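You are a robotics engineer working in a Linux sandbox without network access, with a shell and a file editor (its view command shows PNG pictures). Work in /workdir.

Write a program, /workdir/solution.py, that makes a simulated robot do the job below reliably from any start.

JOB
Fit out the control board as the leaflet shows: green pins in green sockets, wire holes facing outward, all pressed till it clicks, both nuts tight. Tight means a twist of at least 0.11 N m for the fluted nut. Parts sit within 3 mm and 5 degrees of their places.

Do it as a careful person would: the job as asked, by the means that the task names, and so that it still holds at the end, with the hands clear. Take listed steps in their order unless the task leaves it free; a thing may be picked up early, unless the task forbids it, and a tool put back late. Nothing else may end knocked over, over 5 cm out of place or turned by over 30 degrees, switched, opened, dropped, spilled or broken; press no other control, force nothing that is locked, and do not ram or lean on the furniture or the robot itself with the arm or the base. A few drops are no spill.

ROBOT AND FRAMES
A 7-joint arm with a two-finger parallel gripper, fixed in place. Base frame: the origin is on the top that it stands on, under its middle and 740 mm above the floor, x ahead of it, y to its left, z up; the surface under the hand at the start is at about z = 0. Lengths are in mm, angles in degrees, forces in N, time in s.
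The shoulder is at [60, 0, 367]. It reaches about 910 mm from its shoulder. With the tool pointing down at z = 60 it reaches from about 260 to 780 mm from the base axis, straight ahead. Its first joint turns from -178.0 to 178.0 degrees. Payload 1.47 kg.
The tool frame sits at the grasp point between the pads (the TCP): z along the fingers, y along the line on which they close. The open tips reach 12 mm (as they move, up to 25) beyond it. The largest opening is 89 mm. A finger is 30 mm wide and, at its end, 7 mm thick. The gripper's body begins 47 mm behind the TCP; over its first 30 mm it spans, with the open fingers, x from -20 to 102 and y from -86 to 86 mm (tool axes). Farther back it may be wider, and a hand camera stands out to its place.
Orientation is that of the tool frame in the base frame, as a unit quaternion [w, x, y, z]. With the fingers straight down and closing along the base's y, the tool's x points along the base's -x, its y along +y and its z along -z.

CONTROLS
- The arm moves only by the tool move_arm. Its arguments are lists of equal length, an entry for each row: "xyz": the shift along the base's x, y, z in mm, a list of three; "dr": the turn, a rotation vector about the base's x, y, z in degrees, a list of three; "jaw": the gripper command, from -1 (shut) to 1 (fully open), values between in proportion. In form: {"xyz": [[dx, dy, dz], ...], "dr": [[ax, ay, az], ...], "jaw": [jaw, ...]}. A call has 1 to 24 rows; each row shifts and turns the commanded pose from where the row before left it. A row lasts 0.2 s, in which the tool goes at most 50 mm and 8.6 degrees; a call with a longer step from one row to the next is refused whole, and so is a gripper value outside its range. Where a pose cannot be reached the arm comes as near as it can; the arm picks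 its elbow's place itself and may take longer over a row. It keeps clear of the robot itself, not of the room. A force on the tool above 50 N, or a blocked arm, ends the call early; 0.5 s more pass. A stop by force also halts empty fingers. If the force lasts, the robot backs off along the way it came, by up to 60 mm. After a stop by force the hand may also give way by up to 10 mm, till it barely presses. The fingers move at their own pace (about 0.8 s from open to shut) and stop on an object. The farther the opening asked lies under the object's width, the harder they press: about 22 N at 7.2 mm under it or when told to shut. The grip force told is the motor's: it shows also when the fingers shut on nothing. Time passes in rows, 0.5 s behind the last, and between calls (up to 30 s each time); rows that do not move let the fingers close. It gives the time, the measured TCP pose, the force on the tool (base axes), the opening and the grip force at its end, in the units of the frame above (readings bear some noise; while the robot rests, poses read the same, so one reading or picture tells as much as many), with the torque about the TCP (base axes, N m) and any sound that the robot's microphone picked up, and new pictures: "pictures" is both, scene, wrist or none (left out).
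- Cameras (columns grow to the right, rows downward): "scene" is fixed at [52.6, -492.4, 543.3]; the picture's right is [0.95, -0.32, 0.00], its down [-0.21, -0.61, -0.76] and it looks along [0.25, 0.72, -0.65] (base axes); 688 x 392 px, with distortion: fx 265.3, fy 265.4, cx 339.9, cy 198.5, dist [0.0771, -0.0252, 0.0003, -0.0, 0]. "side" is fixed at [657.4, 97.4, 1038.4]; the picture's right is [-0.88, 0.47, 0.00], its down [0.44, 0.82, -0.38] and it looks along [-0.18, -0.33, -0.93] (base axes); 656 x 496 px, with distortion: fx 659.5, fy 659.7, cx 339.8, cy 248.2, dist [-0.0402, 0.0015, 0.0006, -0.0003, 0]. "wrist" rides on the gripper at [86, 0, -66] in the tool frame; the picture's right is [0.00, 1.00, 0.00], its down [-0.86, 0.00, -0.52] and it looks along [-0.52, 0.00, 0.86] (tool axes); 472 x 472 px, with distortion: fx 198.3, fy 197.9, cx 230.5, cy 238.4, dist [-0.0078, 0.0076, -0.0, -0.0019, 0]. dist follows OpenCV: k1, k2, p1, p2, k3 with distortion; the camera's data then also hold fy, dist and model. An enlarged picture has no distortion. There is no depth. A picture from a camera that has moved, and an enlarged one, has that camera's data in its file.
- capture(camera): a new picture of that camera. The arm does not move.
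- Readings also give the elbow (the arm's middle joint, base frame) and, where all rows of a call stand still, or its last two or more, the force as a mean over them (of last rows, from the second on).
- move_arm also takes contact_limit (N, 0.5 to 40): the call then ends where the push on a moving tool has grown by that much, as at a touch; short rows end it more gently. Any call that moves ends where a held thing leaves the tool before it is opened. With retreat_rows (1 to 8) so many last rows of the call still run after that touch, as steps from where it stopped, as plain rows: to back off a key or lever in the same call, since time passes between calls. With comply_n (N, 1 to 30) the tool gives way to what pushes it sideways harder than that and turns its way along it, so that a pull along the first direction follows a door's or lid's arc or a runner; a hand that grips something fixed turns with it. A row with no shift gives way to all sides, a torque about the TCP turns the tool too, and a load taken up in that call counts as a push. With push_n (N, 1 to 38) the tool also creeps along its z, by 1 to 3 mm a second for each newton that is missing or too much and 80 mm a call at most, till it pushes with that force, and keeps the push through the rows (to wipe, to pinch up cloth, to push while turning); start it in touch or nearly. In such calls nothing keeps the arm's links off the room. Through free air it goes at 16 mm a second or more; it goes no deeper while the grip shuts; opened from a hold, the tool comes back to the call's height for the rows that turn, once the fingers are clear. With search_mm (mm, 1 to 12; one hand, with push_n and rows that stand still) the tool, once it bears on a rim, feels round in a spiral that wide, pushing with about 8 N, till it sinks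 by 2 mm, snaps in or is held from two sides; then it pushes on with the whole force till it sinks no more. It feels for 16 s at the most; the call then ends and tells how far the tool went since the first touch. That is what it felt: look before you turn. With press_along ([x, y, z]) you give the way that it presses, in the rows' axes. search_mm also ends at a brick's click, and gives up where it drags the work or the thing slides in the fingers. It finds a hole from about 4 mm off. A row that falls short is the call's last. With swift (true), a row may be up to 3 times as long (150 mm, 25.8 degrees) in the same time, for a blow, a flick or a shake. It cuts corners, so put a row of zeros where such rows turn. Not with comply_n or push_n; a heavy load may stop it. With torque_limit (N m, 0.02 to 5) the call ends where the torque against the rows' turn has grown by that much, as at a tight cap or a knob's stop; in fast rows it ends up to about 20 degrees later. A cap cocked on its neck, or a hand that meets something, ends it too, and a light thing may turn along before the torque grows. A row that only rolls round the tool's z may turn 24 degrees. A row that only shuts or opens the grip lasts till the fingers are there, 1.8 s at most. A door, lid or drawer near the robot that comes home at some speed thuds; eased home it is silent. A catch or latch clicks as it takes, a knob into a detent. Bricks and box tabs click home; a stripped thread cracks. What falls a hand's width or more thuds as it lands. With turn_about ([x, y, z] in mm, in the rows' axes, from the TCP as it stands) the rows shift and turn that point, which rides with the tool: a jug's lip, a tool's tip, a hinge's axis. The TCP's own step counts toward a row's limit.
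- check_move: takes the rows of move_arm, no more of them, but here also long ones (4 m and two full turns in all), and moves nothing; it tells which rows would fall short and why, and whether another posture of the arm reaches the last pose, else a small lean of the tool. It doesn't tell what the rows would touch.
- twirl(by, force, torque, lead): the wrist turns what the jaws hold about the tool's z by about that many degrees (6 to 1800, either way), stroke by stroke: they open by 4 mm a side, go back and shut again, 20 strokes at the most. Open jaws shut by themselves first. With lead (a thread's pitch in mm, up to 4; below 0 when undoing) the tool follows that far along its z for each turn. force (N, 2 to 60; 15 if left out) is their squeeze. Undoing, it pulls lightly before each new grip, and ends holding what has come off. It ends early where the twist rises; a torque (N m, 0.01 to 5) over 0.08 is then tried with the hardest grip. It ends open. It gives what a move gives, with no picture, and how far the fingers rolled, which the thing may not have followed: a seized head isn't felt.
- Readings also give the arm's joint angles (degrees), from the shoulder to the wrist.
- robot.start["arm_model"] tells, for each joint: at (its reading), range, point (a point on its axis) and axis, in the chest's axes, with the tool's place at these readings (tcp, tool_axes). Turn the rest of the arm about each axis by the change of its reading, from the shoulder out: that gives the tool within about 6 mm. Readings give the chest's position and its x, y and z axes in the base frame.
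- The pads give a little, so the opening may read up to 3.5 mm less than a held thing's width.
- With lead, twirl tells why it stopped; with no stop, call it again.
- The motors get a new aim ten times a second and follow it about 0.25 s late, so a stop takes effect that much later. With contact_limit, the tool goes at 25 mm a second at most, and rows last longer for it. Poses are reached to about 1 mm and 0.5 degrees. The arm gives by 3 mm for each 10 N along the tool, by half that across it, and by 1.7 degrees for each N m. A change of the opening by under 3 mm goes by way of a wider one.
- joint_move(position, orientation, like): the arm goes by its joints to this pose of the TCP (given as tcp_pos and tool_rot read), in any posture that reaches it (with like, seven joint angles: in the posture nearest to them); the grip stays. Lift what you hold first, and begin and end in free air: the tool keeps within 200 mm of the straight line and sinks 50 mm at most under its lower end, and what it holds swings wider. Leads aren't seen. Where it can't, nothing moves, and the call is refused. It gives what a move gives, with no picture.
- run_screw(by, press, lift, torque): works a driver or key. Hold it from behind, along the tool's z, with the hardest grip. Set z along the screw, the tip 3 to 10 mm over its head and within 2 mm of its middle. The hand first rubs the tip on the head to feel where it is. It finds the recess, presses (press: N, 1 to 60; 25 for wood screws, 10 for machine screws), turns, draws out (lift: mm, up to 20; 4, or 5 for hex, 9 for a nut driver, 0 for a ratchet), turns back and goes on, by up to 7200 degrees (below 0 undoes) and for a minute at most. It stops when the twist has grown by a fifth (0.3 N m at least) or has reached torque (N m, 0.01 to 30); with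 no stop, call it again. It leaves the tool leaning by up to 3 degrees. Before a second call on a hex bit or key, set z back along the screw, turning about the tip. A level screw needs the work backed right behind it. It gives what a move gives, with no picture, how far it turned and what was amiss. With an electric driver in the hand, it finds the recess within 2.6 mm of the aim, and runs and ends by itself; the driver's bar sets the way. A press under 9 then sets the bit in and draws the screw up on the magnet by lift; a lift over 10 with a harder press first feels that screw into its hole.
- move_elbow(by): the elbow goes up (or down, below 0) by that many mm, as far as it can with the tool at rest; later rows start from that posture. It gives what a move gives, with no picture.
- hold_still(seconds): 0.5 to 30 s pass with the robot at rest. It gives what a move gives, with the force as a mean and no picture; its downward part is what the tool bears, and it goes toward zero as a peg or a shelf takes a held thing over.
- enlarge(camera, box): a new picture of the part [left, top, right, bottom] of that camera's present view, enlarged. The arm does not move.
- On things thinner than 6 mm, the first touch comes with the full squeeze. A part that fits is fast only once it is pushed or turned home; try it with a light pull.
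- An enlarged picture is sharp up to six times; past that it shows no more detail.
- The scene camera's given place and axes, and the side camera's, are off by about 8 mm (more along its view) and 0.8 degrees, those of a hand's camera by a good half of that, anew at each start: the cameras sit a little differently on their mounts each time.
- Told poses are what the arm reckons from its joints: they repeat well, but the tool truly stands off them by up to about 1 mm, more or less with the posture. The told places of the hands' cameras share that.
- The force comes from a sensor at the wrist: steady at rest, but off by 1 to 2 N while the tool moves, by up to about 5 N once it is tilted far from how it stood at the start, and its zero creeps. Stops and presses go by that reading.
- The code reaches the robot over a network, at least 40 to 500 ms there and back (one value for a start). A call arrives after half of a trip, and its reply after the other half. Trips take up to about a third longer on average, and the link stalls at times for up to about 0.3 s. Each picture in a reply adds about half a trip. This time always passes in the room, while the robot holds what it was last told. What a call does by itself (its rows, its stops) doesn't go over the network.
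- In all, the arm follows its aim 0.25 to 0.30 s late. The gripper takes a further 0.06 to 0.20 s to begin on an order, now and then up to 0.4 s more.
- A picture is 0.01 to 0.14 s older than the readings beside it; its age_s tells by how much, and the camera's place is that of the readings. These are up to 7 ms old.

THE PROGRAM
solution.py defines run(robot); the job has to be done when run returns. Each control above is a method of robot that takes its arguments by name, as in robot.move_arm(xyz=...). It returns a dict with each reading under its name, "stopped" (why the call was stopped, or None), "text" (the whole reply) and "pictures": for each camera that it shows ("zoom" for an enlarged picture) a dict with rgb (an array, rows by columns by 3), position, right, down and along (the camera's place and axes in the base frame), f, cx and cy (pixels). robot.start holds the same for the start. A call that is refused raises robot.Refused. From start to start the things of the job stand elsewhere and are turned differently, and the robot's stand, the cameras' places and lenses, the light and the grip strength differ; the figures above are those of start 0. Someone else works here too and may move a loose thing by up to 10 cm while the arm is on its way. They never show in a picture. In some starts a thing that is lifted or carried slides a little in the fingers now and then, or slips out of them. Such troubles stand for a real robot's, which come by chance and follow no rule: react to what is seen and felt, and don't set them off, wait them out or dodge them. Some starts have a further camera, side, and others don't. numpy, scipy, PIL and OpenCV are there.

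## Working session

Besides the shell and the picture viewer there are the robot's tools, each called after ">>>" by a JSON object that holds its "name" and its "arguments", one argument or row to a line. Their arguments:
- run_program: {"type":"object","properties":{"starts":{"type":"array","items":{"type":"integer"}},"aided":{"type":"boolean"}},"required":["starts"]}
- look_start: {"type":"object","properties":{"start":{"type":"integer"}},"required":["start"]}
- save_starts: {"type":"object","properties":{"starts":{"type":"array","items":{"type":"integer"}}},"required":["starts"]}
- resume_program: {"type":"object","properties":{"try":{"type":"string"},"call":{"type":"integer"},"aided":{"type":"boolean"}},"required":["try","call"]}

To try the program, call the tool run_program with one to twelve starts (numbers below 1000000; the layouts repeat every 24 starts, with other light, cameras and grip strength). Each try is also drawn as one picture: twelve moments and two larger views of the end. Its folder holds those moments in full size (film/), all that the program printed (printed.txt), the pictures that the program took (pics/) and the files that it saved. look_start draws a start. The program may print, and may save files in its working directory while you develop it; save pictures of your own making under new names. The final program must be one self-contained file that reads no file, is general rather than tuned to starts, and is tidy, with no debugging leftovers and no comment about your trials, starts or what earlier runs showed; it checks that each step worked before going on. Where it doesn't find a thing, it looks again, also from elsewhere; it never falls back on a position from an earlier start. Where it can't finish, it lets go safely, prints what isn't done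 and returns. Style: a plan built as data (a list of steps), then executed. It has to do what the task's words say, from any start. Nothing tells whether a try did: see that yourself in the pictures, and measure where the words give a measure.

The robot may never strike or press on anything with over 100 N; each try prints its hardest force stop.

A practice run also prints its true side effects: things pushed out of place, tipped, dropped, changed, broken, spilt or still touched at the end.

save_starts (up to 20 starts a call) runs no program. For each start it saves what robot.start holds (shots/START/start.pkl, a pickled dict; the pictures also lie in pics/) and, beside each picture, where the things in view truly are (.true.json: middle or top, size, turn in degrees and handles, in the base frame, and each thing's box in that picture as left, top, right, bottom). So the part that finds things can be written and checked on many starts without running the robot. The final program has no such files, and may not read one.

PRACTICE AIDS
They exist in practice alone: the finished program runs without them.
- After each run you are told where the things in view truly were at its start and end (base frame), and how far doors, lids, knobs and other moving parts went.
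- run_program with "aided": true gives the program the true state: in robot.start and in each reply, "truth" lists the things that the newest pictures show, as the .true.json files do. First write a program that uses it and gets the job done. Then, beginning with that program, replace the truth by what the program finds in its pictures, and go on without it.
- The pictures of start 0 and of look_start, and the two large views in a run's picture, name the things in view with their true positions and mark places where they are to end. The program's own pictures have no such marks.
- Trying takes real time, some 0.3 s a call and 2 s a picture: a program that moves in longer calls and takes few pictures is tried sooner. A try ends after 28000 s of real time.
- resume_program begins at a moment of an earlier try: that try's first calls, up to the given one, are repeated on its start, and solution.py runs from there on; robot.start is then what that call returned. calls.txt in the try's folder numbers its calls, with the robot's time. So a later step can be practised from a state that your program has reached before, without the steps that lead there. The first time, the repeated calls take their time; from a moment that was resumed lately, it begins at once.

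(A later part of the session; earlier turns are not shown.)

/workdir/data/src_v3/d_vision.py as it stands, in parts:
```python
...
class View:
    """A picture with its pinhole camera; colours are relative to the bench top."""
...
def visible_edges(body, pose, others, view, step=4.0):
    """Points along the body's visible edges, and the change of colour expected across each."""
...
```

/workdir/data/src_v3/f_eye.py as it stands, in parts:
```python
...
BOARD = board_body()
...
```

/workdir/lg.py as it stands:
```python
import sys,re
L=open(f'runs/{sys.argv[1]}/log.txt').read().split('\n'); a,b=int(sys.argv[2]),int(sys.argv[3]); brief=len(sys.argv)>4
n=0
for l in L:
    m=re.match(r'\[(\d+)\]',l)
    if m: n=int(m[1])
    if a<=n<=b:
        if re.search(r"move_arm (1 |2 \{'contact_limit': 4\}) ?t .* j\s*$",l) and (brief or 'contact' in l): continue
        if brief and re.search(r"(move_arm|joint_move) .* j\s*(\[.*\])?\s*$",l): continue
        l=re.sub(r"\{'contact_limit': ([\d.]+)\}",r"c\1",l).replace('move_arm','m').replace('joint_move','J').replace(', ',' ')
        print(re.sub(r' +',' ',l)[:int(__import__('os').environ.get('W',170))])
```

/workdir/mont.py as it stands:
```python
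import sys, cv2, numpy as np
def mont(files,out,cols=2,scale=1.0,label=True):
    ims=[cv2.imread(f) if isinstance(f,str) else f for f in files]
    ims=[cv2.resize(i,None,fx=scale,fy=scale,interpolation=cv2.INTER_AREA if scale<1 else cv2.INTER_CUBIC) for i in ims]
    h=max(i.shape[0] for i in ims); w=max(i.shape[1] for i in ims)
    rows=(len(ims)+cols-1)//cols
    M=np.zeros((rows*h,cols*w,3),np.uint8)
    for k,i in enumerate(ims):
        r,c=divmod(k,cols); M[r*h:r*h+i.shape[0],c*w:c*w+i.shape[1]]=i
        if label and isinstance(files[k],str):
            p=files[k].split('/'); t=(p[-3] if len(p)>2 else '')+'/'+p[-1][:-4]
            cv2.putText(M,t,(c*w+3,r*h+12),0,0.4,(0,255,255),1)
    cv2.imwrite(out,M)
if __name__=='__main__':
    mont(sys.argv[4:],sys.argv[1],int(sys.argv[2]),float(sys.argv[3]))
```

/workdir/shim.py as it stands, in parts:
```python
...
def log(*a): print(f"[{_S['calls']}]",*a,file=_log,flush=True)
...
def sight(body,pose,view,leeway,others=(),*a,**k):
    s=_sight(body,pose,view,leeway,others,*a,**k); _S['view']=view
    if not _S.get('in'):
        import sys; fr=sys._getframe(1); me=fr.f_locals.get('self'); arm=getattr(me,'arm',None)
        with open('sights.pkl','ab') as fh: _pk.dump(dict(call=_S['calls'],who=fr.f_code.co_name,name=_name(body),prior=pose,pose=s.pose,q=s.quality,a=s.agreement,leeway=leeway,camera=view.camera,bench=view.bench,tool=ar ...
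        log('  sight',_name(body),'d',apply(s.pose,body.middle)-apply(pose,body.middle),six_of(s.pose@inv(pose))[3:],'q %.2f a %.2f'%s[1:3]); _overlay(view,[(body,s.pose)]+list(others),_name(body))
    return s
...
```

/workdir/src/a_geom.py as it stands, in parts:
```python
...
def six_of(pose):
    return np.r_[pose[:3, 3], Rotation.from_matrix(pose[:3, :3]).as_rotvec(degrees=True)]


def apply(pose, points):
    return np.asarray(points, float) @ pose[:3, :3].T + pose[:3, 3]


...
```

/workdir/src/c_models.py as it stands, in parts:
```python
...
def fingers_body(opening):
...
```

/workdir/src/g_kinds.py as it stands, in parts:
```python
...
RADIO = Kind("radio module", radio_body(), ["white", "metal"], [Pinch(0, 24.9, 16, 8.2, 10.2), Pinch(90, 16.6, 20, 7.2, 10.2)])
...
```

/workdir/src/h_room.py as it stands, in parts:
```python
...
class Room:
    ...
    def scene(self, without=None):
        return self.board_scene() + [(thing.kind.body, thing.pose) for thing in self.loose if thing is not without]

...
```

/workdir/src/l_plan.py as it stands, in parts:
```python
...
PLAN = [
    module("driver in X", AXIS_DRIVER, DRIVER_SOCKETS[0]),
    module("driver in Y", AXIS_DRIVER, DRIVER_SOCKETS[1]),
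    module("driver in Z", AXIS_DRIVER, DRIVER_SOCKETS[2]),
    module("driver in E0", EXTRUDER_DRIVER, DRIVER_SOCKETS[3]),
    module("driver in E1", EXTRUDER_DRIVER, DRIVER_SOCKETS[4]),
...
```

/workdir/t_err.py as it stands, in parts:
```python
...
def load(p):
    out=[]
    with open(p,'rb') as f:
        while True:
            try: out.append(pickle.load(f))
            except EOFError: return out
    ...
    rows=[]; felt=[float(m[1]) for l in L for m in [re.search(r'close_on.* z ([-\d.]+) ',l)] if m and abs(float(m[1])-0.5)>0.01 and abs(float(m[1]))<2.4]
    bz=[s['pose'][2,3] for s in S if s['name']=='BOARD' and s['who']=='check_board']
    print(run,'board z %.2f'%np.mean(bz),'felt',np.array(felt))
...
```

```bash
cd /workdir; for r in 022_start8 021_start8; do echo == $r; grep -h -- "-- choose\|-- close_on\|SLID\|TROUBLE" runs/$r/log.txt | grep -v "line_up TROUBLE" | sed 's/vs plan.*marks//; s/  */ /g' | cut -c1-150 | awk '/choose/{c=$0;next} /close_on/{k=$0;next} {if(c){print c; print k; c=""} print}' | head -70; done; grep -c SLID runs/02[012]*/log.txt
```

```text
== 022_start8
[265] -- choose driver in E0: at [ 592.66 -141.91 11.48] lean 0/0 w 8.9 area 136 0s
[277] -- close_on 413 z 0.5 TRUE extruder driver d [ 0.17 -0.29 -0.48] yaw -85.0 tilt 0 6s
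[282] -- check_hold SLID [0.31 0. 2.34][ 0. -1. 0.] TRUE extruder driver d [-0.75 -0.42 -0.6 ] yaw 174.0 tilt 0 1s
[285] -- check_hold SLID [0.55 0. 2.13][ 0. -0.5 -0. ] TRUE extruder driver d [-0.89 -0.07 -0.38] yaw 174.0 tilt 1 1s
[291] -- check_hold SLID [0.38 0. 2.37][ 0. -0. -0.] TRUE extruder driver d [-1.17 -0.7 -0.6 ] yaw 174.0 tilt 0 1s
[306] !! attempt TROUBLE the part did not click home
[458] -- choose terminal block in HOT: at [ 168.67 -277.45 12.1 ] lean 0/0 w 15.4 area 77 0s
[469] -- close_on 322 z 0.5 TRUE terminal block d [-0.26 -1.13 -0.09] yaw -124.0 tilt 0 3s
[474] -- check_hold SLID [0.42 0. 0.81][ 0. -2. -0.] TRUE terminal block d [-1.19 -0.62 -1.32] yaw 173.0 tilt 2 1s
[477] -- check_hold SLID [0.36 0. 0.76][ 0. -2. -0.] TRUE terminal block d [-1.08 -0.98 -1.45] yaw 174.0 tilt 1 1s
[485] -- check_hold SLID [ 0.39 -0. 0.77][ 0. -1.5 -0. ] TRUE terminal block d [-1.22 -0.7 -0.62] yaw 174.0 tilt 1 1s
[489] -- check_hold SLID [0.34 0. 0.82][ 0. -2. -0.] TRUE terminal block d [-0.79 0.05 -1.21] yaw 174.0 tilt 1 1s
[651] -- choose radio module: at [ 688.54 -189.5 7.2 ] lean 0/0 w 16.6 area 38 0s
[663] -- close_on 437 z 0.5 TRUE radio module d [ 0.31 -0.24 -0.2 ] yaw -94.0 tilt 0 3s
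[696] !! attempt TROUBLE the part did not click home
[706] -- choose radio module: at [ 450.24 -235.85 24.85] lean 0/0 w 24.9 area 30 0s
[717] -- close_on 751 z 18.4 TRUE radio module d [ 0.9 -0.4 -0.09] yaw 175.0 tilt 0 3s
[718] !! attempt TROUBLE the radio module did not come up with the hand
[799] -- choose second spacer: at [ 828.32 -212.3 16.29] lean 30/30 w 14 area 93 0s
[810] -- close_on 135 z -0.6 TRUE tall spacer d [-2.34 1.1 0.8 ] yaw 87.0 tilt 0 3s
[822] -- check_hold SLID [ 1.28 0. -1.68][-0. -0. -0.] TRUE tall spacer d [-1. 0.51 -0.52] yaw 76.0 tilt 1 1s
[822] !! attempt TROUBLE the part has slid too far in the fingers
[833] -- check_hold SLID [ 1.46 0. -2.67][-0. -2. 0.] TRUE tall spacer d [-0.84 0.25 0.04] yaw 87.0 tilt 2 1s
[887] -- choose fan bracket: at [ 354.88 -327.39 7.01] lean 0/0 w 45.8 area 121 0s
[900] -- close_on 311 z 0.4 TRUE fan bracket d [-1.76 0.03 0.13] yaw -92.0 tilt 0 5s
[947] !! attempt TROUBLE the part found no way in
[962] -- choose fan bracket: at [ 353.73 -327.88 6.87] lean 0/0 w 45.8 area 121 0s
[974] -- close_on 315 z 0.1 TRUE fan bracket d [-1.12 0.06 0.44] yaw -92.0 tilt 0 4s
[979] -- check_hold SLID [-0.11 0. 5.06][ 0. -0.5 -0. ] TRUE fan bracket d [-0.23 0.94 0.77] yaw 173.0 tilt 0 1s
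[982] -- check_hold SLID [0.73 0. 3.5 ][0. 0.5 0. ] TRUE fan bracket d [-0.89 1.09 -1.07] yaw 172.0 tilt 1 1s
[990] -- check_hold SLID [0.56 0. 3.36][0. 0.5 0. ] TRUE fan bracket d [-0.28 1.33 -1.58] yaw 173.0 tilt 1 1s
[994] -- check_hold SLID [0.93 0. 3.28][0. 0.5 0. ] TRUE fan bracket d [-0.84 1.09 -1.01] yaw 172.0 tilt 0 1s
[996] -- check_hold SLID [0.97 0. 2.97][ 0. 1. -0.] TRUE fan bracket d [-0.68 1.33 -1.33] yaw 172.0 tilt 0 1s
[999] -- check_hold SLID [0.62 0. 3.41][0. 0.5 0. ] TRUE fan bracket d [-0.55 1.12 -1.49] yaw 173.0 tilt 0 1s
[1005] -- check_hold SLID [0.73 0. 3.5 ][0. 0.5 0. ] TRUE fan bracket d [-0.46 0.92 -0.67] yaw 172.0 tilt 0 1s
[1009] -- check_hold SLID [0.85 0. 3.03][-0. 2.5 -0. ] TRUE fan bracket d [-1.07 1.32 -1.58] yaw 173.0 tilt 5 1s
[1014] -- choose first nut: at [ 206.27 -323.69 6.01] lean 0/0 w 20.7 area 53 0s
[1027] -- close_on 378 z 0.2 TRUE fluted nut d [-1.34 -0.31 0.26] yaw -38.0 tilt 0 4s
[1033] !! attempt TROUBLE the board is not where it was seen
[1049] -- choose first nut: at [ 209.01 -327.09 5.74] lean 0/0 w 20.7 area 53 0s
[1062] -- close_on 378 z 0.2 TRUE fluted nut d [-1.33 0.14 0.31] yaw -38.0 tilt 0 4s
[1068] !! attempt TROUBLE the board is not where it was seen
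[1085] -- choose first nut: at [ 209.13 -327.75 5.69] lean 0/0 w 20.7 area 53 0s
[1097] -- close_on 381 z 0.3 TRUE fluted nut d [-1.3 -0.53 0.2 ] yaw -39.0 tilt 0 4s
[1103] !! attempt TROUBLE the board is not where it was seen
[1119] -- choose first nut: at [ 209.96 -327.97 5.8 ] lean 0/0 w 20.7 area 53 0s
[1131] -- close_on 378 z 0.1 TRUE fluted nut d [-1.52 0.28 0.4 ] yaw -39.0 tilt 0 4s
[1136] -- check_hold SLID [-0.31 0. -1.53][-0. -0. -0.] TRUE fluted nut d [-0.64 0.58 0.32] yaw -46.0 tilt 1 1s
[1137] !! attempt TROUBLE the board is not where it was seen
[1141] -- check_hold SLID [-0.31 0. -1.53][-0. -0. -0.] TRUE fluted nut d [-0.78 0.29 0.97] yaw -43.0 tilt 0 1s
[1152] -- choose first nut: at [ 210.55 -328.07 5.6 ] lean 0/0 w 20.7 area 53 0s
[1164] -- close_on 380 z 0.0 TRUE fluted nut d [-0.58 -0.04 0.45] yaw -43.0 tilt 0 4s
[1170] !! attempt TROUBLE the board is not where it was seen
[1185] -- choose first nut: at [ 211.99 -328.74 5.55] lean 0/0 w 20.7 area 53 0s
[1197] -- close_on 388 z 0.3 TRUE fluted nut d [-0.88 0.32 0.21] yaw -43.0 tilt 0 3s
[1203] !! attempt TROUBLE the board is not where it was seen
[1218] -- choose first nut: at [ 213. -328.91 5.79] lean 0/0 w 20.7 area 53 0s
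[1230] -- close_on 378 z 0.3 TRUE fluted nut d [-0.46 -0.5 0.19] yaw -44.0 tilt 0 4s
[1236] !! attempt TROUBLE the board is not where it was seen
[1251] -- choose first nut: at [ 214.11 -329.43 5.81] lean 0/0 w 20.7 area 53 0s
[1263] -- close_on 387 z 0.3 TRUE fluted nut d [-0.31 -0.42 0.18] yaw -47.0 tilt 0 4s
[1269] !! attempt TROUBLE the board is not where it was seen
[1284] -- choose first nut: at [ 214.74 -329.9 5.82] lean 0/0 w 20.7 area 54 0s
[1296] -- close_on 378 z 0.1 TRUE fluted nut d [-1.07 0.36 0.35] yaw -46.0 tilt 0 4s
[1302] !! attempt TROUBLE the board is not where it was seen
[1317] -- choose first nut: at [ 216.21 -330.87 5.65] lean 0/0 w 20.7 area 54 0s
[1329] -- close_on 377 z 0.2 TRUE fluted nut d [-0.86 -0.07 0.27] yaw -48.0 tilt 0 4s
[1335] !! attempt TROUBLE the board is not where it was seen
== 021_start8
[241] -- choose driver in Z: at [ 671.24 -362.77 11.48] lean 0/0 w 13.9 area 87 0s
[251] -- close_on 618 z 0.5 TRUE axis driver d [ 0.66 0. -0.48] yaw -160.0 tilt 1 3s
[256] -- check_hold SLID [0.52 0. 2.03][-0. -0. -0.] TRUE axis driver d [ 0.42 -0.85 -0.73] yaw 174.0 tilt 1 2s
[259] -- check_hold SLID [0.72 0. 1.8 ][-0. -0. -0.] TRUE axis driver d [ 0.77 -0.59 -1.1 ] yaw 174.0 tilt 0 2s
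[297] -- choose driver in E1: at [ 481.49 -146.18 11.5 ] lean 0/0 w 13.9 area 87 0s
[307] -- close_on 637 z 0.5 TRUE extruder driver d [ 0.92 -0.64 -0.5 ] yaw -174.0 tilt 0 3s
[312] -- check_hold SLID [0.24 0. 0.99][ 0. 0. -0.] TRUE extruder driver d [-0.04 -1.16 -1.04] yaw 173.0 tilt 0 2s
[459] -- choose fuse in 15A: at [ 536.3 -242.93 42.01] lean 60/30 w 18.8 area 39 0s
[472] -- close_on 131 z 42.6 TRUE flat fuse d [-0.84 1.71 -0.64] yaw 80.0 tilt 90 4s
[491] -- check_hold SLID [ 0.67 0. -1.1 ][ 0. -27.5 0. ] TRUE flat fuse d [ 0.39 -0.68 -0.8 ] yaw -7.0 tilt 0 1s
[492] -- check_hold SLID [ 0.67 0. -1.1 ][ 0. -27.5 0. ] TRUE flat fuse d [ 0.39 -0.68 -0.8 ] yaw -7.0 tilt 0 1s
[502] -- check_hold SLID [ 0.71 0. -1.05][ 0. -27. 0.] TRUE flat fuse d [ 0.61 -0.65 -0.74] yaw -7.0 tilt 0 1s
[503] -- check_hold SLID [ 0.71 0. -1.05][ 0. -27. 0.] TRUE flat fuse d [ 0.62 -0.67 -0.73] yaw -7.0 tilt 0 1s
[514] -- check_hold SLID [ 0.69 0. -1.05][ 0. -26.5 0. ] TRUE flat fuse d [ 0.8 -0.39 -1.02] yaw -7.0 tilt 0 1s
[515] -- check_hold SLID [ 0.48 0. -0.81][ 0. -26. 0.] TRUE flat fuse d [ 0.5 -0.36 -0.92] yaw -7.0 tilt 0 1s
[516] !! attempt TROUBLE the part found no way in
[530] !! look_again TROUBLE the blue fuse is not where it was expected
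[530] !! set_down TROUBLE the blue fuse is not where it was expected
[530] !! recover TROUBLE the blue fuse is not where it was expected
[567] !! choose TROUBLE no blue fuse was found that can be taken
[472] -- close_on 131 z 42.6 TRUE flat fuse d [-0.84 1.71 -0.64] yaw 80.0 tilt 90 4s
[567] !! attempt TROUBLE no blue fuse was found that can be taken
[602] !! choose TROUBLE no blue fuse was found that can be taken
[472] -- close_on 131 z 42.6 TRUE flat fuse d [-0.84 1.71 -0.64] yaw 80.0 tilt 90 4s
[602] !! attempt TROUBLE no blue fuse was found that can be taken
[637] !! choose TROUBLE no blue fuse was found that can be taken
[472] -- close_on 131 z 42.6 TRUE flat fuse d [-0.84 1.71 -0.64] yaw 80.0 tilt 90 4s
[637] !! attempt TROUBLE no blue fuse was found that can be taken
[672] !! choose TROUBLE no blue fuse was found that can be taken
[472] -- close_on 131 z 42.6 TRUE flat fuse d [-0.84 1.71 -0.64] yaw 80.0 tilt 90 4s
[672] !! attempt TROUBLE no blue fuse was found that can be taken
[707] !! choose TROUBLE no blue fuse was found that can be taken
[472] -- close_on 131 z 42.6 TRUE flat fuse d [-0.84 1.71 -0.64] yaw 80.0 tilt 90 4s
[707] !! attempt TROUBLE no blue fuse was found that can be taken
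[742] !! choose TROUBLE no blue fuse was found that can be taken
[472] -- close_on 131 z 42.6 TRUE flat fuse d [-0.84 1.71 -0.64] yaw 80.0 tilt 90 4s
[742] !! attempt TROUBLE no blue fuse was found that can be taken
[777] !! choose TROUBLE no blue fuse was found that can be taken
[472] -- close_on 131 z 42.6 TRUE flat fuse d [-0.84 1.71 -0.64] yaw 80.0 tilt 90 4s
[777] !! attempt TROUBLE no blue fuse was found that can be taken
[812] !! choose TROUBLE no blue fuse was found that can be taken
[472] -- close_on 131 z 42.6 TRUE flat fuse d [-0.84 1.71 -0.64] yaw 80.0 tilt 90 4s
[812] !! attempt TROUBLE no blue fuse was found that can be taken
runs/020_start0/log.txt:1
runs/020_start1/log.txt:0
runs/020_start2/log.txt:0
runs/020_start4/log.txt:1
runs/021_start5/log.txt:5
runs/021_start6/log.txt:0
runs/021_start7/log.txt:1
runs/021_start8/log.txt:9
runs/022_start10/log.txt:0
runs/022_start11/log.txt:0
runs/022_start8/log.txt:19
runs/022_start9/log.txt:3
```

```bash
cd /workdir; W=200 python3 lg.py 022_start8 294 346 b | grep -v "slide "; echo; W=200 python3 lg.py 022_start8 663 722 b
```

```text
[299] sight BOARD d [-1.25 -0.2 -0.55] [ 0.09 -0.1 -0.02] q 0.81 a 0.71
[303] m 23 c14 t 332.0 [487.5 -288.0 64.3] F [-0.4 0.7 0.8] w 0.0 22.4 j stopped in row 20: TOUCH 
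[304] m 15 c20 t 335.1 [487.4 -288.4 64.3] F [-0.4 0.8 1.2] w 0.0 22.4 j stopped in row 13: TOUCH 
[306] !! attempt TROUBLE the part did not click home
[310] sight BOARD d [ 0.81 1. -0.4 ] [ 0.07 -0.07 0.05] q 0.81 a 0.72
[310] -- recover 2s
[315] sight BOARD d [-0.8 -0.47 -0.69] [ 0.14 -0.1 -0.01] q 0.77 a 0.73
[316] sight AXIS_DRIVER d [-0.07 0. 0. ] [ 0. -0. 0.09] q 0.89 a 0.64
[316] search AXIS_DRIVER 1 at [ 513.98 -290.67 28.33] yaw 174 tilt 0 q 0.89 a 0.64 0.4s
[316] sight AXIS_DRIVER d [ 0.05 -0.03 0.24] [ 0.34 0.01 -0.07] q 0.89 a 0.64
[316] -- look_again flip q 0.89/0.81 a 0.64/0.27 yaw 174 TRUE axis driver d [0.02 0.67 0.66] yaw 174.0 tilt 0 2s
[316] -- standing_in True 4s
[320] sight BOARD d [-0.28 -0.42 -0.65] [ 0.05 -0.04 -0.05] q 0.85 a 0.71
[323] m 22 c14 t 361.2 [514.4 -291.5 64.5] F [-0.4 0.5 0.8] w 0.0 22.4 j stopped in row 20: TOUCH 
[324] m 15 c20 t 364.5 [514.5 -291.3 64.5] F [-0.8 0.7 1.3] w 0.0 22.1 j stopped in row 14: TOUCH 
[327] sight BOARD d [-0.08 -0.09 -0.62] [ 0.06 -0.02 -0.01] q 0.85 a 0.72
[328] sight AXIS_DRIVER d [-0.04 -0.04 0.34] [ 0.18 0.14 -0.01] q 0.82 a 0.66
[328] -- height_seen 0.3 flip q 0.82/0.74 a 0.66/0.23 TRUE axis driver d [0.23 1.09 0.61] yaw 174.0 tilt 0 2s
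[328] -- attempt DONE driver in Z 17s
[333] sight BOARD d [ 0.4 0.11 -0.47] [ 0.14 -0.09 0.06] q 0.73 a 0.73
[334] sight EXTRUDER_DRIVER d [-0.25 0.05 0. ] [0. 0. 0.3] q 0.89 a 0.51
[334] search EXTRUDER_DRIVER 1 at [ 487.09 -287.93 28.53] yaw 174 tilt 0 q 0.89 a 0.51 0.4s
[334] sight EXTRUDER_DRIVER d [ 0.05 -0.03 0.24] [ 0.62 0.02 -0.12] q 0.90 a 0.51
[334] -- look_again flip q 0.89/0.86 a 0.51/0.20 yaw 174 TRUE extruder driver d [-0.09 0.93 0.48] yaw 174.0 tilt 0 2s
[334] -- standing_in True 5s
[338] sight BOARD d [-0.17 -0.42 -0.5 ] [ 0.07 -0.1 -0.04] q 0.81 a 0.73
[342] m 22 c14 t 389.5 [487.6 -288.1 64.4] F [-0.3 0.6 0.9] w 0.0 22.2 j stopped in row 21: TOUCH {'heard': 'snap'} 
[345] sight BOARD d [-0.25 0.14 -0.6 ] [ 0.06 -0.06 -0. ] q 0.80 a 0.72
[346] sight EXTRUDER_DRIVER d [-0.07 -0.02 0.12] [0.23 0.42 0.23] q 0.85 a 0.60
[346] -- height_seen 0.1 flip q 0.85/0.78 a 0.60/0.26 TRUE extruder driver d [-0.02 1.13 0.61] yaw 174.0 tilt 0 2s
[346] -- attempt DONE driver in E0 16s
[346] -- standing_in False 0s
[346] -- choose driver in E1: at [ 481.66 -146.66 11.5 ] lean 0/0 w 13.9 area 87 0s

[663] sight RADIO d [-0.03 -0.14 0. ] [-0. -0.02 -0.09] q 0.70 a -0.07
[663] -- close_on vs plan [-0.12 -0.14 -0.29 -0. 0.11 0.09] marks 437 z 0.5 TRUE radio module d [ 0.31 -0.24 -0.2 ] yaw -94.0 tilt 0 3s
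[668] slide [ 0.2 0. -0.22] pitch 0.5 gain 0.002 n 437 0.7s
[668] -- check_hold TRUE radio module d [-0.94 0.54 -0.08] yaw 174.0 tilt 0 1s
[669] sight BOARD d [ 1.21 -0.01 -0.9 ] [ 0.02 0.01 -0.02] q 0.69 a 0.71
[671] slide [ 0.2 0. -0.22] pitch 0.5 gain 0.002 n 437 0.8s
[671] -- check_hold TRUE radio module d [-1.08 0.25 -0.11] yaw 174.0 tilt 0 1s
[672] sight BOARD d [-0.11 -0.22 -0.9 ] [ 0.07 -0.01 0.04] q 0.65 a 0.58
[676] -- line_up home 49.7 12s
[677] m 19 c9 t 905.1 [450.9 -233.7 55.2] F [-0.8 0.6 0.9] w 16.5 21.5 j stopped in row 11: TOUCH 
[679] slide [ 0.2 0. -0.22] pitch 0.5 gain 0.004 n 407 0.6s
[679] -- check_hold TRUE radio module d [-0.8 -0.06 -0.34] yaw 174.0 tilt 0 1s
[680] m 4 {'push_n': 9 'search_mm': 3 'press_along': [0 0 -1]} t 923.6 [450.8 -233.1 50.2] F [1.4 1.7 8.5] w 16.5 21.7 j {'the tool went since the first touch': [-0.3 0.9 -5.1]} 
[681] m 8 c4.5 t 925.0 [450.7 -233.2 50.4] F [-0.4 0.4 1.7] w 16.5 21.7 j stopped in row 4: TOUCH 
[683] slide [ 0.2 0. -0.22] pitch 0.5 gain 0.005 n 401 0.7s
[683] -- check_hold TRUE radio module d [-0.61 -0.26 -0.35] yaw 175.0 tilt 1 1s
[690] sight BOARD d [-1.09 -0.09 -0.64] [-0.02 -0.06 0.02] q 0.74 a 0.65
[693] m 21 c14 t 946.0 [449.7 -233.6 55.7] F [-0.7 1.0 2.1] w 0.0 21.9 j stopped in row 20: TOUCH 
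[694] m 14 c20 t 948.9 [449.7 -233.8 55.7] F [-1.2 1.1 2.9] w 0.0 21.8 j stopped in row 12: TOUCH 
[696] !! attempt TROUBLE the part did not click home
[700] sight BOARD d [ 0.79 1.13 -0.52] [ 0.07 -0.06 -0.01] q 0.81 a 0.69
[700] -- recover 2s
[705] sight BOARD d [-0.9 -0.81 -0.72] [ 0.02 -0.05 0.02] q 0.73 a 0.63
[706] sight RADIO d [ 0.36 -3.18 -0. ] [ 0. -0. 1.72] q 0.89 a 0.53
[706] search RADIO 1 at [ 450.22 -235.84 24.78] yaw 175 tilt 0 q 0.89 a 0.53 0.4s
[706] sight RADIO d [-0.08 0.14 -0.52] [ 1.68 -0.42 -0.24] q 0.90 a 0.53
[706] -- look_again flip q 0.89/0.49 a 0.53/-0.05 yaw 175 TRUE radio module d [0.76 0.85 0.15] yaw 176.0 tilt 0 1s
[706] -- standing_in False 3s
[706] -- choose radio module: at [ 450.24 -235.85 24.85] lean 0/0 w 24.9 area 30 0s
[710] sight BOARD d [ 0.74 0.81 -0.52] [ 0.01 0. -0.09] q 0.69 a 0.78
[711] sight RADIO d [-0.45 0.22 -0. ] [ 0. 0. -0.14] q 0.84 a 0.29
[711] search RADIO 1 at [ 450.66 -234.71 25.04] yaw 175 tilt 0 q 0.84 a 0.29 0.4s
[711] sight RADIO d [ 0.01 -0.01 -0.19] [-0.03 0.59 0.01] q 0.84 a 0.30
[711] -- look_again flip q 0.84/0.49 a 0.29/-0.28 yaw 175 TRUE radio module d [ 0.36 -0.29 -0.1 ] yaw 176.0 tilt 0 1s
[713] sight RADIO d [-0.01 0.2 -0. ] [ 0. -0. -0.02] q 0.85 a 0.34
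[713] -- look_again flip q 0.85/0.50 a 0.34/-0.26 yaw 175 TRUE radio module d [ 0.37 -0.5 -0.1 ] yaw 176.0 tilt 0 1s
[717] sight RADIO d [-0.52 0.03 -0. ] [-0. 0.01 0.02] q 0.73 a 0.18
[717] -- close_on vs plan [ 0.5 -0.02 -0.31 0. -0.39 -0.02] marks 751 z 18.4 TRUE radio module d [ 0.9 -0.4 -0.09] yaw 175.0 tilt 0 3s
[718] m 6 c8 t 979.0 [449.4 -234.7 51.1] F [0.4 0.7 -5.6] w 25.2 27.5 j stopped in row 4: TOUCH 
[718] !! attempt TROUBLE the radio module did not come up with the hand
[722] slide [-0.06 0. -0.05] pitch 0.0 gain 0.007 n 751 1.5s
[722] -- check_hold TRUE radio module d [0.12 1.78 0.23] yaw 0.0 tilt 0 2s
```

```bash
cd /workdir; cat src/d_vision.py; ls runs/022_start8/pics | head -5; ls runs/022_start8/pics | wc -l; head -5 runs/022_start8/calls.txt; cat t_stat.py | head -30; du -sh runs; df -h /workdir | tail -1
```

```text
# ---------------------------------------------------------------- pictures

class View:
    """A picture with its pinhole camera; colours are relative to the bench top."""

    def __init__(self, picture, camera, bench):
        self.camera, self.f, self.centre = camera, picture["f"], np.array([picture["cx"], picture["cy"]])
        self.image = cv2.GaussianBlur(picture["rgb"].astype(np.float32), (0, 0), 0.7) / bench.astype(np.float32) + 0.05
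        self.size, self.bench = np.array(self.image.shape[1::-1]), bench

    def moved(self, change):
        view = copy(self)
        view.camera = self.camera @ change
        return view

    def project(self, points):
        local = apply(inv(self.camera), points)
        return self.f * local[..., :2] / np.maximum(local[..., 2:], 1.0) + self.centre

    def rays(self, pixels):
        return np.c_[(pixels - self.centre) / self.f, np.ones(len(pixels))] @ self.camera[:3, :3].T

    def on_level(self, pixels, height):
        rays = self.rays(pixels)
        return self.camera[:3, 3] + rays * (height - self.camera[2, 3]) / np.minimum(rays[:, 2:], -1e-3)

    def depth(self, points):
        return apply(inv(self.camera), points)[..., 2]

    def shows(self, pixels, margin=2):
        return ((pixels >= margin) & (pixels <= self.size - 1 - margin)).all(-1)

    def lookup(self, mask, pixels):
        columns, rows = np.moveaxis(np.clip(np.rint(pixels), 0, self.size - 1).astype(int), -1, 0)
        return mask[rows, columns]

    def sample(self, pixels, blur=0.0):
        pixels = pixels.astype(np.float32)
        image = cv2.GaussianBlur(self.image, (0, 0), blur) if blur > 0.6 else self.image
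        return cv2.remap(image, pixels[..., 0], pixels[..., 1], cv2.INTER_LINEAR, borderMode=cv2.BORDER_REPLICATE)


def cast(scene, view, pixels):
    """Depth, colour, normal and index of what a scene of (body, pose) shows at the pixels."""
    count = len(pixels)
    depth, colour, normal, index = np.full(count, np.inf), np.zeros(count, int), np.tile(UP, (count, 1)), np.full(count, -1)
    world = view.rays(pixels)
    for k, (body, pose) in enumerate(scene):
        origin, rays = apply(inv(pose), view.camera[:3, 3]), world @ pose[:3, :3]
        offsets = body.centres - origin
        near = (offsets @ rays.T / norm(rays, axis=1)) ** 2 > ((offsets ** 2).sum(1) - body.radii ** 2)[:, None]
        for solid, mask in zip(body.solids, near):
            which = np.flatnonzero(mask)
            if len(which):
                reach, facing = solid.hit(origin, rays[which])
                front = reach < depth[which]
                which = which[front]
                depth[which], colour[which], index[which] = reach[front], solid.colour, k
                normal[which] = facing[front] @ pose[:3, :3].T
    return depth, colour, normal, index


Edges = namedtuple("Edges", "segment part points pixels normals contrast")
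SHADE_BLIND = np.eye(3) - 0.6 / 3


def visible_edges(body, pose, others, view, step=4.0):
    """Points along the body's visible edges, and the change of colour expected across each."""
    ends = view.project(apply(pose, body.ends))
    along = ends[:, 1] - ends[:, 0]
    length = norm(along, axis=1)
    counts = np.where(length > 1.5, np.clip(np.round(length / step), 1, 200), 0).astype(int)
    segment = np.repeat(np.arange(len(counts)), counts)
    part = (np.arange(len(segment)) - (np.cumsum(counts) - counts)[segment] + 0.5) / counts[segment]
    points = body.ends[segment, 0] + part[:, None] * (body.ends[segment, 1] - body.ends[segment, 0])
    pixels = view.project(apply(pose, points))
    normals = along[segment] @ [[0, 1], [-1, 0]] / length[segment, None]
    edges = [a[view.shows(pixels, 4)] for a in (segment, part, points, pixels, normals)]
    points, pixels, normals = edges[2:]
    probes = np.concatenate([pixels + k * normals for k in (0, -0.4, 0.4, -2.0, 2.0)])
    depth, colour, facing, _ = [a.reshape(5, len(pixels), *a.shape[1:]) for a in cast([(body, pose)] + others, view, probes)]
    bent = (facing[1] * facing[2]).sum(1) < 0.5
    keep = (depth[0] > view.depth(apply(pose, points)) - 0.3) & ((colour[1] != colour[2]) | bent)
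    keep &= (colour[3] == colour[1]) & (colour[4] == colour[2])
    keep &= ((facing[3] * facing[1]).sum(1) > 0.5) & ((facing[4] * facing[2]).sum(1) > 0.5) | (colour[1] != colour[2])
    contrast = (COLOUR_MEANS[colour[2]] - COLOUR_MEANS[colour[1]]) @ SHADE_BLIND
    return Edges(*[a[keep] for a in edges], contrast[keep])


def edge_response(view, edges, reach):
    """How much each place on the edges' normals looks like the expected edge."""
    offsets = np.arange(-reach - 3, reach + 4)
    line = edges.pixels[:, None] + offsets[:, None] * edges.normals[:, None]
    tangent = (edges.normals @ [[0, 1], [-1, 0]])[:, None]
    profile = sum(view.sample(line + k * tangent) for k in (-1.2, 0, 1.2)) / 3
    change = (profile[:, 4:-2] - profile[:, 2:-4]) / ((profile[:, 6:] + profile[:, :-6] + profile[:, 3:-3]) / 3) @ SHADE_BLIND
    size = norm(edges.contrast, axis=1)
    aligned = (change * edges.contrast[:, None]).sum(2) / np.maximum(size, 1e-6)[:, None]
    return np.maximum(np.where(size[:, None] > 0.25, aligned, 0.7 * norm(change, axis=2)), 0)


def edge_peaks(response, expected, spread):
    """The offset and the weight of the best peak near the expected offset on each line."""
    reach = response.shape[1] // 2
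    left, mid, right = response[:, :-2], response[:, 1:-1], response[:, 2:]
    place = np.arange(1 - reach, reach) + 0.5 * (left - right) / np.minimum(left - 2 * mid + right, -1e-6)
    strength = np.where((mid >= left) & (mid > right), mid ** 2 / (mid ** 2 + 0.07 ** 2), 0)
    best = (strength * np.sqrt(mid) * np.exp(-0.5 * ((place - expected[:, None]) / spread) ** 2)).argmax(1)
    rows = np.arange(len(best))
    return np.clip(place[rows, best], -reach, reach), strength[rows, best]


def coarse_change(response, slope, leeway):
    """The motion that lays most edges on peaks, tried out along the ways that show most in the picture."""
    reach, rows = response.shape[1] // 2, np.arange(len(response))[:, None]
    strength = cv2.GaussianBlur((response / (response + 0.15)).astype(np.float32), (2 * reach + 1, 1), reach / 12)
    strength = np.pad(strength - strength.mean(1, keepdims=True), ((0, 0), (1, 1)))
    _, sizes, ways = np.linalg.svd(slope * leeway, full_matrices=False)
    spans = np.minimum(2.0, 0.6 * reach * np.sqrt(len(slope)) / np.maximum(sizes, 1e-9))
    change, grid = np.zeros(6), np.linspace(-1, 1, 21)
    for pair, part in (([0, 1], 1.0), ([2, 3], 0.6), ([0, 1], 0.5), ([2, 3], 0.3)):
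        trials = change + np.array(list(product(grid, grid))) @ (part * spans[pair, None] * ways[pair] * leeway)
        offsets = np.clip(np.rint(slope @ trials.T).astype(int) + reach + 1, 0, 2 * reach + 2)
        change = trials[(strength[rows, offsets].mean(0) - 0.005 * ((trials / leeway) ** 2).sum(1)).argmax()]
    return change


Fit = namedtuple("Fit", "pose quality information")


def fit_pose(body, pose, view, leeway, others=(), reaches=(12, 6, 4), axes=None):
    """Moves a body till its edges lie on the picture's.

    leeway: how far it may shift along and turn about the given axes (the base's if left out).
    """
    frame = np.eye(4)
    frame[:3, :3] = np.eye(3) if axes is None else axes[:3, :3]
    frame[:3, 3] = apply(pose, body.middle)
    local, moved, prior = inv(frame) @ pose, np.zeros(6), np.diag(np.array(leeway, float) ** -2)
    for reach in reaches:
        pose = frame @ motion(moved) @ local
        edges = visible_edges(body, pose, list(others), view)
        if len(edges.points) < 12:
            return Fit(pose, 0.0, np.zeros((6, 6)))
        response = edge_response(view, edges, reach)
        nudged = [view.project(apply(frame @ motion(moved + 0.01 * unit) @ local, edges.points)) for unit in np.eye(6)]
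        slope = np.stack([((p - edges.pixels) * edges.normals).sum(1) / 0.01 for p in nudged], 1)
        change = coarse_change(response, slope, np.array(leeway, float)) if reach > 5 else np.zeros(6)
        for spread in np.geomspace(max(3.0, reach / 3), max(1.5, reach / 6), 6):
            found, strength = edge_peaks(response, slope @ change, spread)
            weight = strength / (1 + (2.5 * (found - slope @ change) / spread) ** 2) ** 2
            information = 0.15 * (slope.T * weight) @ slope
            change = np.linalg.solve(information + prior, 0.15 * (slope.T * weight) @ found - prior @ moved)
        moved = moved + change
    tolerance = max(1.0, 0.22 * view.f / view.depth(frame[:3, 3]))
    quality = np.mean(strength * np.exp(-0.5 * ((found - slope @ change) / tolerance) ** 2))
    return Fit(frame @ motion(moved) @ local, quality, information)


000_scene.json
000_scene.png
000_side.json
000_side.png
000_wrist.json
830
1 1.2 s move_arm
2 4.4 s joint_move
3 5.2 s move_arm
4 5.3 s enlarge
5 6.2 s joint_move
from dev import *
import sys,glob,collections
globals().update(load('a_geom'))
def sights(run):
    f=open(f'runs/{run}/sights.pkl','rb'); L=[]
    while True:
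        try: L.append(pickle.load(f))
        except EOFError: return L
if __name__=='__main__':
  D=collections.defaultdict(list)
  for run in sys.argv[1:]:
    for s in sights(run):
        if s['who']=='<genexpr>': D[s['name']].append(np.r_[six_of(inv(s['prior'])@s['pose'])[:3],s['q']])
  for k,v in D.items(): v=np.array(v); print(k,len(v),'mean',v.mean(0),'z',v[:,2].round(1).tolist()[:24])
3.1G	runs
/dev/vda        252G  5.0G   77G   7% /
```

```bash
cd /workdir; cat runs/022_start8/pics/706_zoom.json | head -c 600; echo; ls runs/022_start8/pics | sed -n 300,304p; cat > rp.py <<'E'
"""replay helpers"""
import pickle,json,glob,os,re,numpy as np,cv2
from mont import mont
for _f in sorted(os.listdir('/workdir/src')):
    if _f.endswith('.py'): exec(compile(open('/workdir/src/'+_f).read(),_f,'exec'))
np.set_printoptions(suppress=True,linewidth=200,precision=2)
KINDS={k:v for k,v in list(globals().items()) if isinstance(v,Kind)}
def sights(run):
    f=open(f'/workdir/runs/{run}/sights.pkl','rb'); L=[]
    while True:
        try: L.append(pickle.load(f))
        except EOFError: return L
def view_of(run,call,camera,bench):
    for p in sorted(glob.glob(f'/workdir/runs/{run}/pics/*_zoom.json')):
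        pass
    p=f'/workdir/runs/{run}/pics/{call:03d}_zoom'
    pic=json.load(open(p+'.json')); pic['rgb']=cv2.imread(p+'.png')[:,:,::-1]
    return View(pic,camera,bench)
def ov(view,scene,which=(0,),S=1):
    rgb=np.clip((view.image-0.05)*view.bench,0,255); im=(255*(rgb[:,:,::-1]/255.)**0.75).astype(np.uint8).copy()
    if S!=1: im=cv2.resize(im,None,fx=S,fy=S,interpolation=cv2.INTER_CUBIC)
    for k in which:
        b,p=scene[k]; e=visible_edges(b,p,[s for i,s in enumerate(scene) if i!=k],view,step=4)
        for u in e.pixels: cv2.circle(im,tuple(np.round((u+0.5)*S-0.5).astype(int).tolist()),0,(0,255,255),-1)
    return im
E
ls runs/022_start8/pics | grep json | tail -3
```

```text
{"position": [567.3, -247.8, 218.9], "right": [-0.1107, -0.9938, 0.0022], "down": [-0.8563, 0.0965, 0.5073], "along": [-0.5044, 0.0542, -0.8618], "f": 1184.9, "cx": 249.1, "cy": 381.4, "age_s": 0.024}
1377_zoom.png
1384_zoom.json
1384_zoom.png
1388_zoom.json
1388_zoom.png
996_zoom.json
998_zoom.json
999_zoom.json
```

```bash
cd /workdir; cat > t_seat.py <<'E'
from rp import *
import sys,collections
D=collections.defaultdict(list); ims=[]
for run in sys.argv[1:]:
    S=sights(run)
    for i,s in enumerate(S):
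        if s['who']=='<genexpr>' and S[i-1]['who']=='check_board' and s['name'] not in('NUT',):
            b=S[i-1]; body=KINDS[s['name']].body
            step=min(PLAN,key=lambda st:norm((b['pose']@st.seat-s['prior'])[:3,3])+1e3*(st.kind.body is not body))
            v=view_of(run,s['call'],s['camera'],s['bench'])
            oth=[(fingers_body(s['opening']),s['tool']),(BOARD,b['pose'])]+[(st.kind.body,b['pose']@st.seat) for st in PLAN[:PLAN.index(step)]]
            r=sight(body,s['prior'],v,[2,2,0.6,1,1,3],oth,3)
            look=inv(b['pose'])[:3,:3]@(s['camera'][:3,3]-s['prior'][:3,3]); 
            d=six_of(inv(s['prior'])@r.pose); dm=apply(inv(s['prior'])@r.pose,body.middle)-body.middle
            D[step.name].append(np.r_[dm,d[3:],r.quality])
            if step.kind is RADIO: print(run,s['call'],dm,d[3:],r.quality,'cam dir',look/norm(look)); ims.append(ov(v,[(body,r.pose)]+oth))
for k,v in D.items(): v=np.array(v); print('%-22s'%k,len(v),'median',np.median(v,0),'sd',v.std(0)[:6])
cv2.imwrite('tmp/a.jpg',np.vstack([np.hstack(ims[:4]),np.hstack(ims[4:8])]))
E
python3 t_seat.py 020_start0 020_start1 020_start2 020_start4 021_start5 021_start7 022_start8 022_start9 022_start10 022_start11
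```

```text
Traceback (most recent call last):
  File "/workdir/t_seat.py", line 11, in <module>
    oth=[(fingers_body(s['opening']),s['tool']),(BOARD,b['pose'])]+[(st.kind.body,b['pose']@st.seat) for st in PLAN[:PLAN.index(step)]]
          ~~~~~~~~~~~~^^^^^^^^^^^^^^
  File "c_models.py", line 105, in fingers_body
  File "c_models.py", line 100, in plate
  File "c_models.py", line 90, in tip_reach
TypeError: unsupported operand type(s) for /: 'NoneType' and 'int'
```

```bash
cd /workdir; sed -i "s/fingers_body(s\['opening'\]),s\['tool'\]/fingers_body(b['opening']),b['tool']/" t_seat.py; python3 t_seat.py 020_start0 020_start1 020_start2 020_start4 021_start5 021_start7 022_start8 022_start9 022_start10 022_start11
```

```text
Traceback (most recent call last):
  File "/workdir/t_seat.py", line 10, in <module>
    v=view_of(run,s['call'],s['camera'],s['bench'])
  File "/workdir/rp.py", line 17, in view_of
    pic=json.load(open(p+'.json')); pic['rgb']=cv2.imread(p+'.png')[:,:,::-1]
                  ~~~~^^^^^^^^^^^
FileNotFoundError: [Errno 2] No such file or directory: '/workdir/runs/020_start0/pics/251_zoom.json'
```

```bash
cd /workdir; python3 - <<'E'
s=open('rp.py').read()
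s=s.replace("""    for p in sorted(glob.glob(f'/workdir/runs/{run}/pics/*_zoom.json')):
        pass
""","""    call-=sum(1 for l in open(f'/workdir/runs/{run}/log.txt') if 'REFUSED' in l and int(re.match(r'\\[(\\d+)',l)[1])<call)
""")
open('rp.py','w').write(s)
E
python3 t_seat.py 020_start0 020_start1 020_start2 020_start4 021_start5 021_start7 022_start8 022_start9 022_start10 022_start11
```

```text
Traceback (most recent call last):
  File "/workdir/t_seat.py", line 10, in <module>
    v=view_of(run,s['call'],s['camera'],s['bench'])
  File "/workdir/rp.py", line 16, in view_of
    pic=json.load(open(p+'.json')); pic['rgb']=cv2.imread(p+'.png')[:,:,::-1]
                  ~~~~^^^^^^^^^^^
FileNotFoundError: [Errno 2] No such file or directory: '/workdir/runs/020_start0/pics/251_zoom.json'
```

```bash
cd /workdir; ls runs/020_start0/pics | grep json | sort -n | sed -n '95,125p' | tr '\n' ' '; grep -c REFUSED runs/020_start0/log.txt; sed -n '245,256p' runs/020_start0/calls.txt; for r in runs/02*; do echo $r $(ls $r/pics | grep -c json) $(grep -c enlarge $r/calls.txt); done
```

```text
217_zoom.json 218_zoom.json 223_zoom.json 225_zoom.json 230_zoom.json 236_zoom.json 237_zoom.json 239_zoom.json 240_zoom.json 247_zoom.json 248_zoom.json 252_zoom.json 255_zoom.json 261_zoom.json 267_zoom.json 268_zoom.json 270_zoom.json 271_zoom.json 278_zoom.json 284_zoom.json 285_zoom.json 289_zoom.json 293_zoom.json 294_zoom.json 297_zoom.json 301_zoom.json 306_zoom.json 307_zoom.json 315_zoom.json 319_zoom.json 324_zoom.json 2
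245 283.6 s enlarge
246 293.6 s move_arm
247 295.2 s move_arm
248 297.3 s move_arm
249 298.7 s move_arm
250 298.8 s enlarge
251 299.3 s enlarge
252 302.8 s joint_move
253 303.7 s move_arm
254 305.1 s move_arm
255 305.2 s enlarge
256 309.6 s joint_move
runs/020_start0 368 365
runs/020_start1 306 303
runs/020_start2 201 198
runs/020_start4 294 291
runs/021_start5 312 309
runs/021_start6 264 261
runs/021_start7 300 297
runs/021_start8 304 301
runs/022_start10 308 305
runs/022_start11 342 339
runs/022_start8 415 412
runs/022_start9 297 294
```

```bash
cd /workdir; python3 - <<'E'
s=open('rp.py').read()
a=s.index("def view_of"); b=s.index("    pic=json")
s=s[:a]+'''@cache
def zooms(run):
    files=sorted(glob.glob(f'/workdir/runs/{run}/pics/*_zoom.json'),key=lambda p:int(os.path.basename(p).split('_')[0]))
    logged={int(m[1]) for l in open(f'/workdir/runs/{run}/log.txt') for m in [re.match(r'\\[(\\d+)\\] (move_arm|joint_move|twirl|hold_still)',l)] if m}
    calls=[n for n in range(1,5000) if n not in logged]
    return dict(zip(calls,files))
def view_of(run,call,camera,bench):
    p=zooms(run)[call][:-5]
'''+s[b:]
open('rp.py','w').write(s)
E
python3 t_seat.py 020_start0 020_start1 020_start2 020_start4 021_start5 021_start7 022_start8 022_start9 022_start10 022_start11
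```

```text
020_start0 662 [-0.57 -0.53  0.18] [0.19 0.01 0.3 ] 0.8164308350729974 cam dir [ 0.41 -0.01  0.91]
020_start4 666 [-0.63  0.32  0.18] [ 0.04  0.13 -0.27] 0.7799531917871104 cam dir [0.4  0.02 0.91]
021_start5 659 [-0.14 -0.61 -0.39] [-0.23 -0.05 -0.42] 0.8734214663653346 cam dir [-0.01 -0.42  0.91]
021_start7 676 [ 0.35  0.5  -0.13] [ 0.16 -0.44  0.04] 0.9038760489641336 cam dir [0.44 0.   0.9 ]
022_start8 765 [-0.15 -0.16 -0.04] [ 0.61 -0.04 -0.7 ] 0.8792549641324331 cam dir [-0.02 -0.41  0.91]
022_start9 656 [-0.49  0.47  0.04] [0.07 0.18 0.09] 0.91233532179017 cam dir [-0.39 -0.    0.92]
022_start10 683 [-0.47  0.44  0.12] [ 0.05 -0.28 -1.06] 0.8813411634168353 cam dir [-0.4   0.02  0.92]
022_start11 740 [ 0.23  0.9  -0.02] [-0.52  0.65  0.94] 0.8314616068769201 cam dir [-0.39 -0.02  0.92]
driver in X            10 median [-0.09 -0.03 -0.    0.02  0.02 -0.14  0.78] sd [0.15 0.1  0.07 0.15 0.11 0.28]
driver in Y            11 median [ 0.    0.03 -0.04 -0.02  0.12  0.    0.79] sd [0.13 0.13 0.06 0.26 0.45 0.21]
driver in Z            14 median [-0.02  0.   -0.   -0.01  0.1   0.11  0.8 ] sd [0.2  0.41 0.09 0.24 0.35 0.85]
driver in E0           11 median [-0.06  0.03 -0.07 -0.05 -0.    0.14  0.83] sd [0.19 0.13 0.06 0.18 0.43 0.94]
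driver in E1           10 median [ 0.01 -0.01 -0.09 -0.01  0.01  0.01  0.83] sd [0.15 0.12 0.04 0.17 0.46 0.25]
terminal block in IN   10 median [ 0.04 -0.11  0.1   0.02  0.11  0.03  0.76] sd [0.04 0.11 0.03 0.06 0.11 0.31]
terminal block in BED  9 median [ 0.09 -0.03  0.09  0.    0.1   0.07  0.76] sd [0.03 0.12 0.04 0.04 0.11 0.16]
terminal block in HOT  9 median [ 0.1  -0.05  0.14 -0.01  0.17  0.37  0.83] sd [0.36 0.08 0.04 0.04 0.11 0.21]
fuse in 15A            9 median [-0.22  0.37  0.04  0.   -0.    0.    0.88] sd [0.21 0.17 0.08 0.05 0.45 0.37]
fuse in 10A            9 median [-0.14  0.1   0.03  0.01 -0.   -0.25  0.77] sd [0.46 0.44 0.13 0.08 0.19 0.55]
radio module           8 median [-0.31  0.38  0.01  0.06 -0.02 -0.11  0.88] sd [0.35 0.5  0.18 0.31 0.31 0.58]
first spacer           8 median [ 0.05 -0.15  0.04  0.07  0.32  0.    0.73] sd [0.27 0.29 0.04 0.11 0.2  0.06]
second spacer          8 median [ 0.1  -0.16  0.06  0.02  0.26 -0.03  0.77] sd [0.29 0.26 0.09 0.25 0.35 0.08]
fan bracket            8 median [-0.22 -0.03  0.08 -0.05 -0.03  0.2   0.65] sd [0.32 0.39 0.05 0.07 0.13 0.27]
fan                    6 median [-0.42  0.36  0.03  0.    0.15  0.11  0.78] sd [0.18 0.25 0.15 0.05 0.11 0.17]
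```

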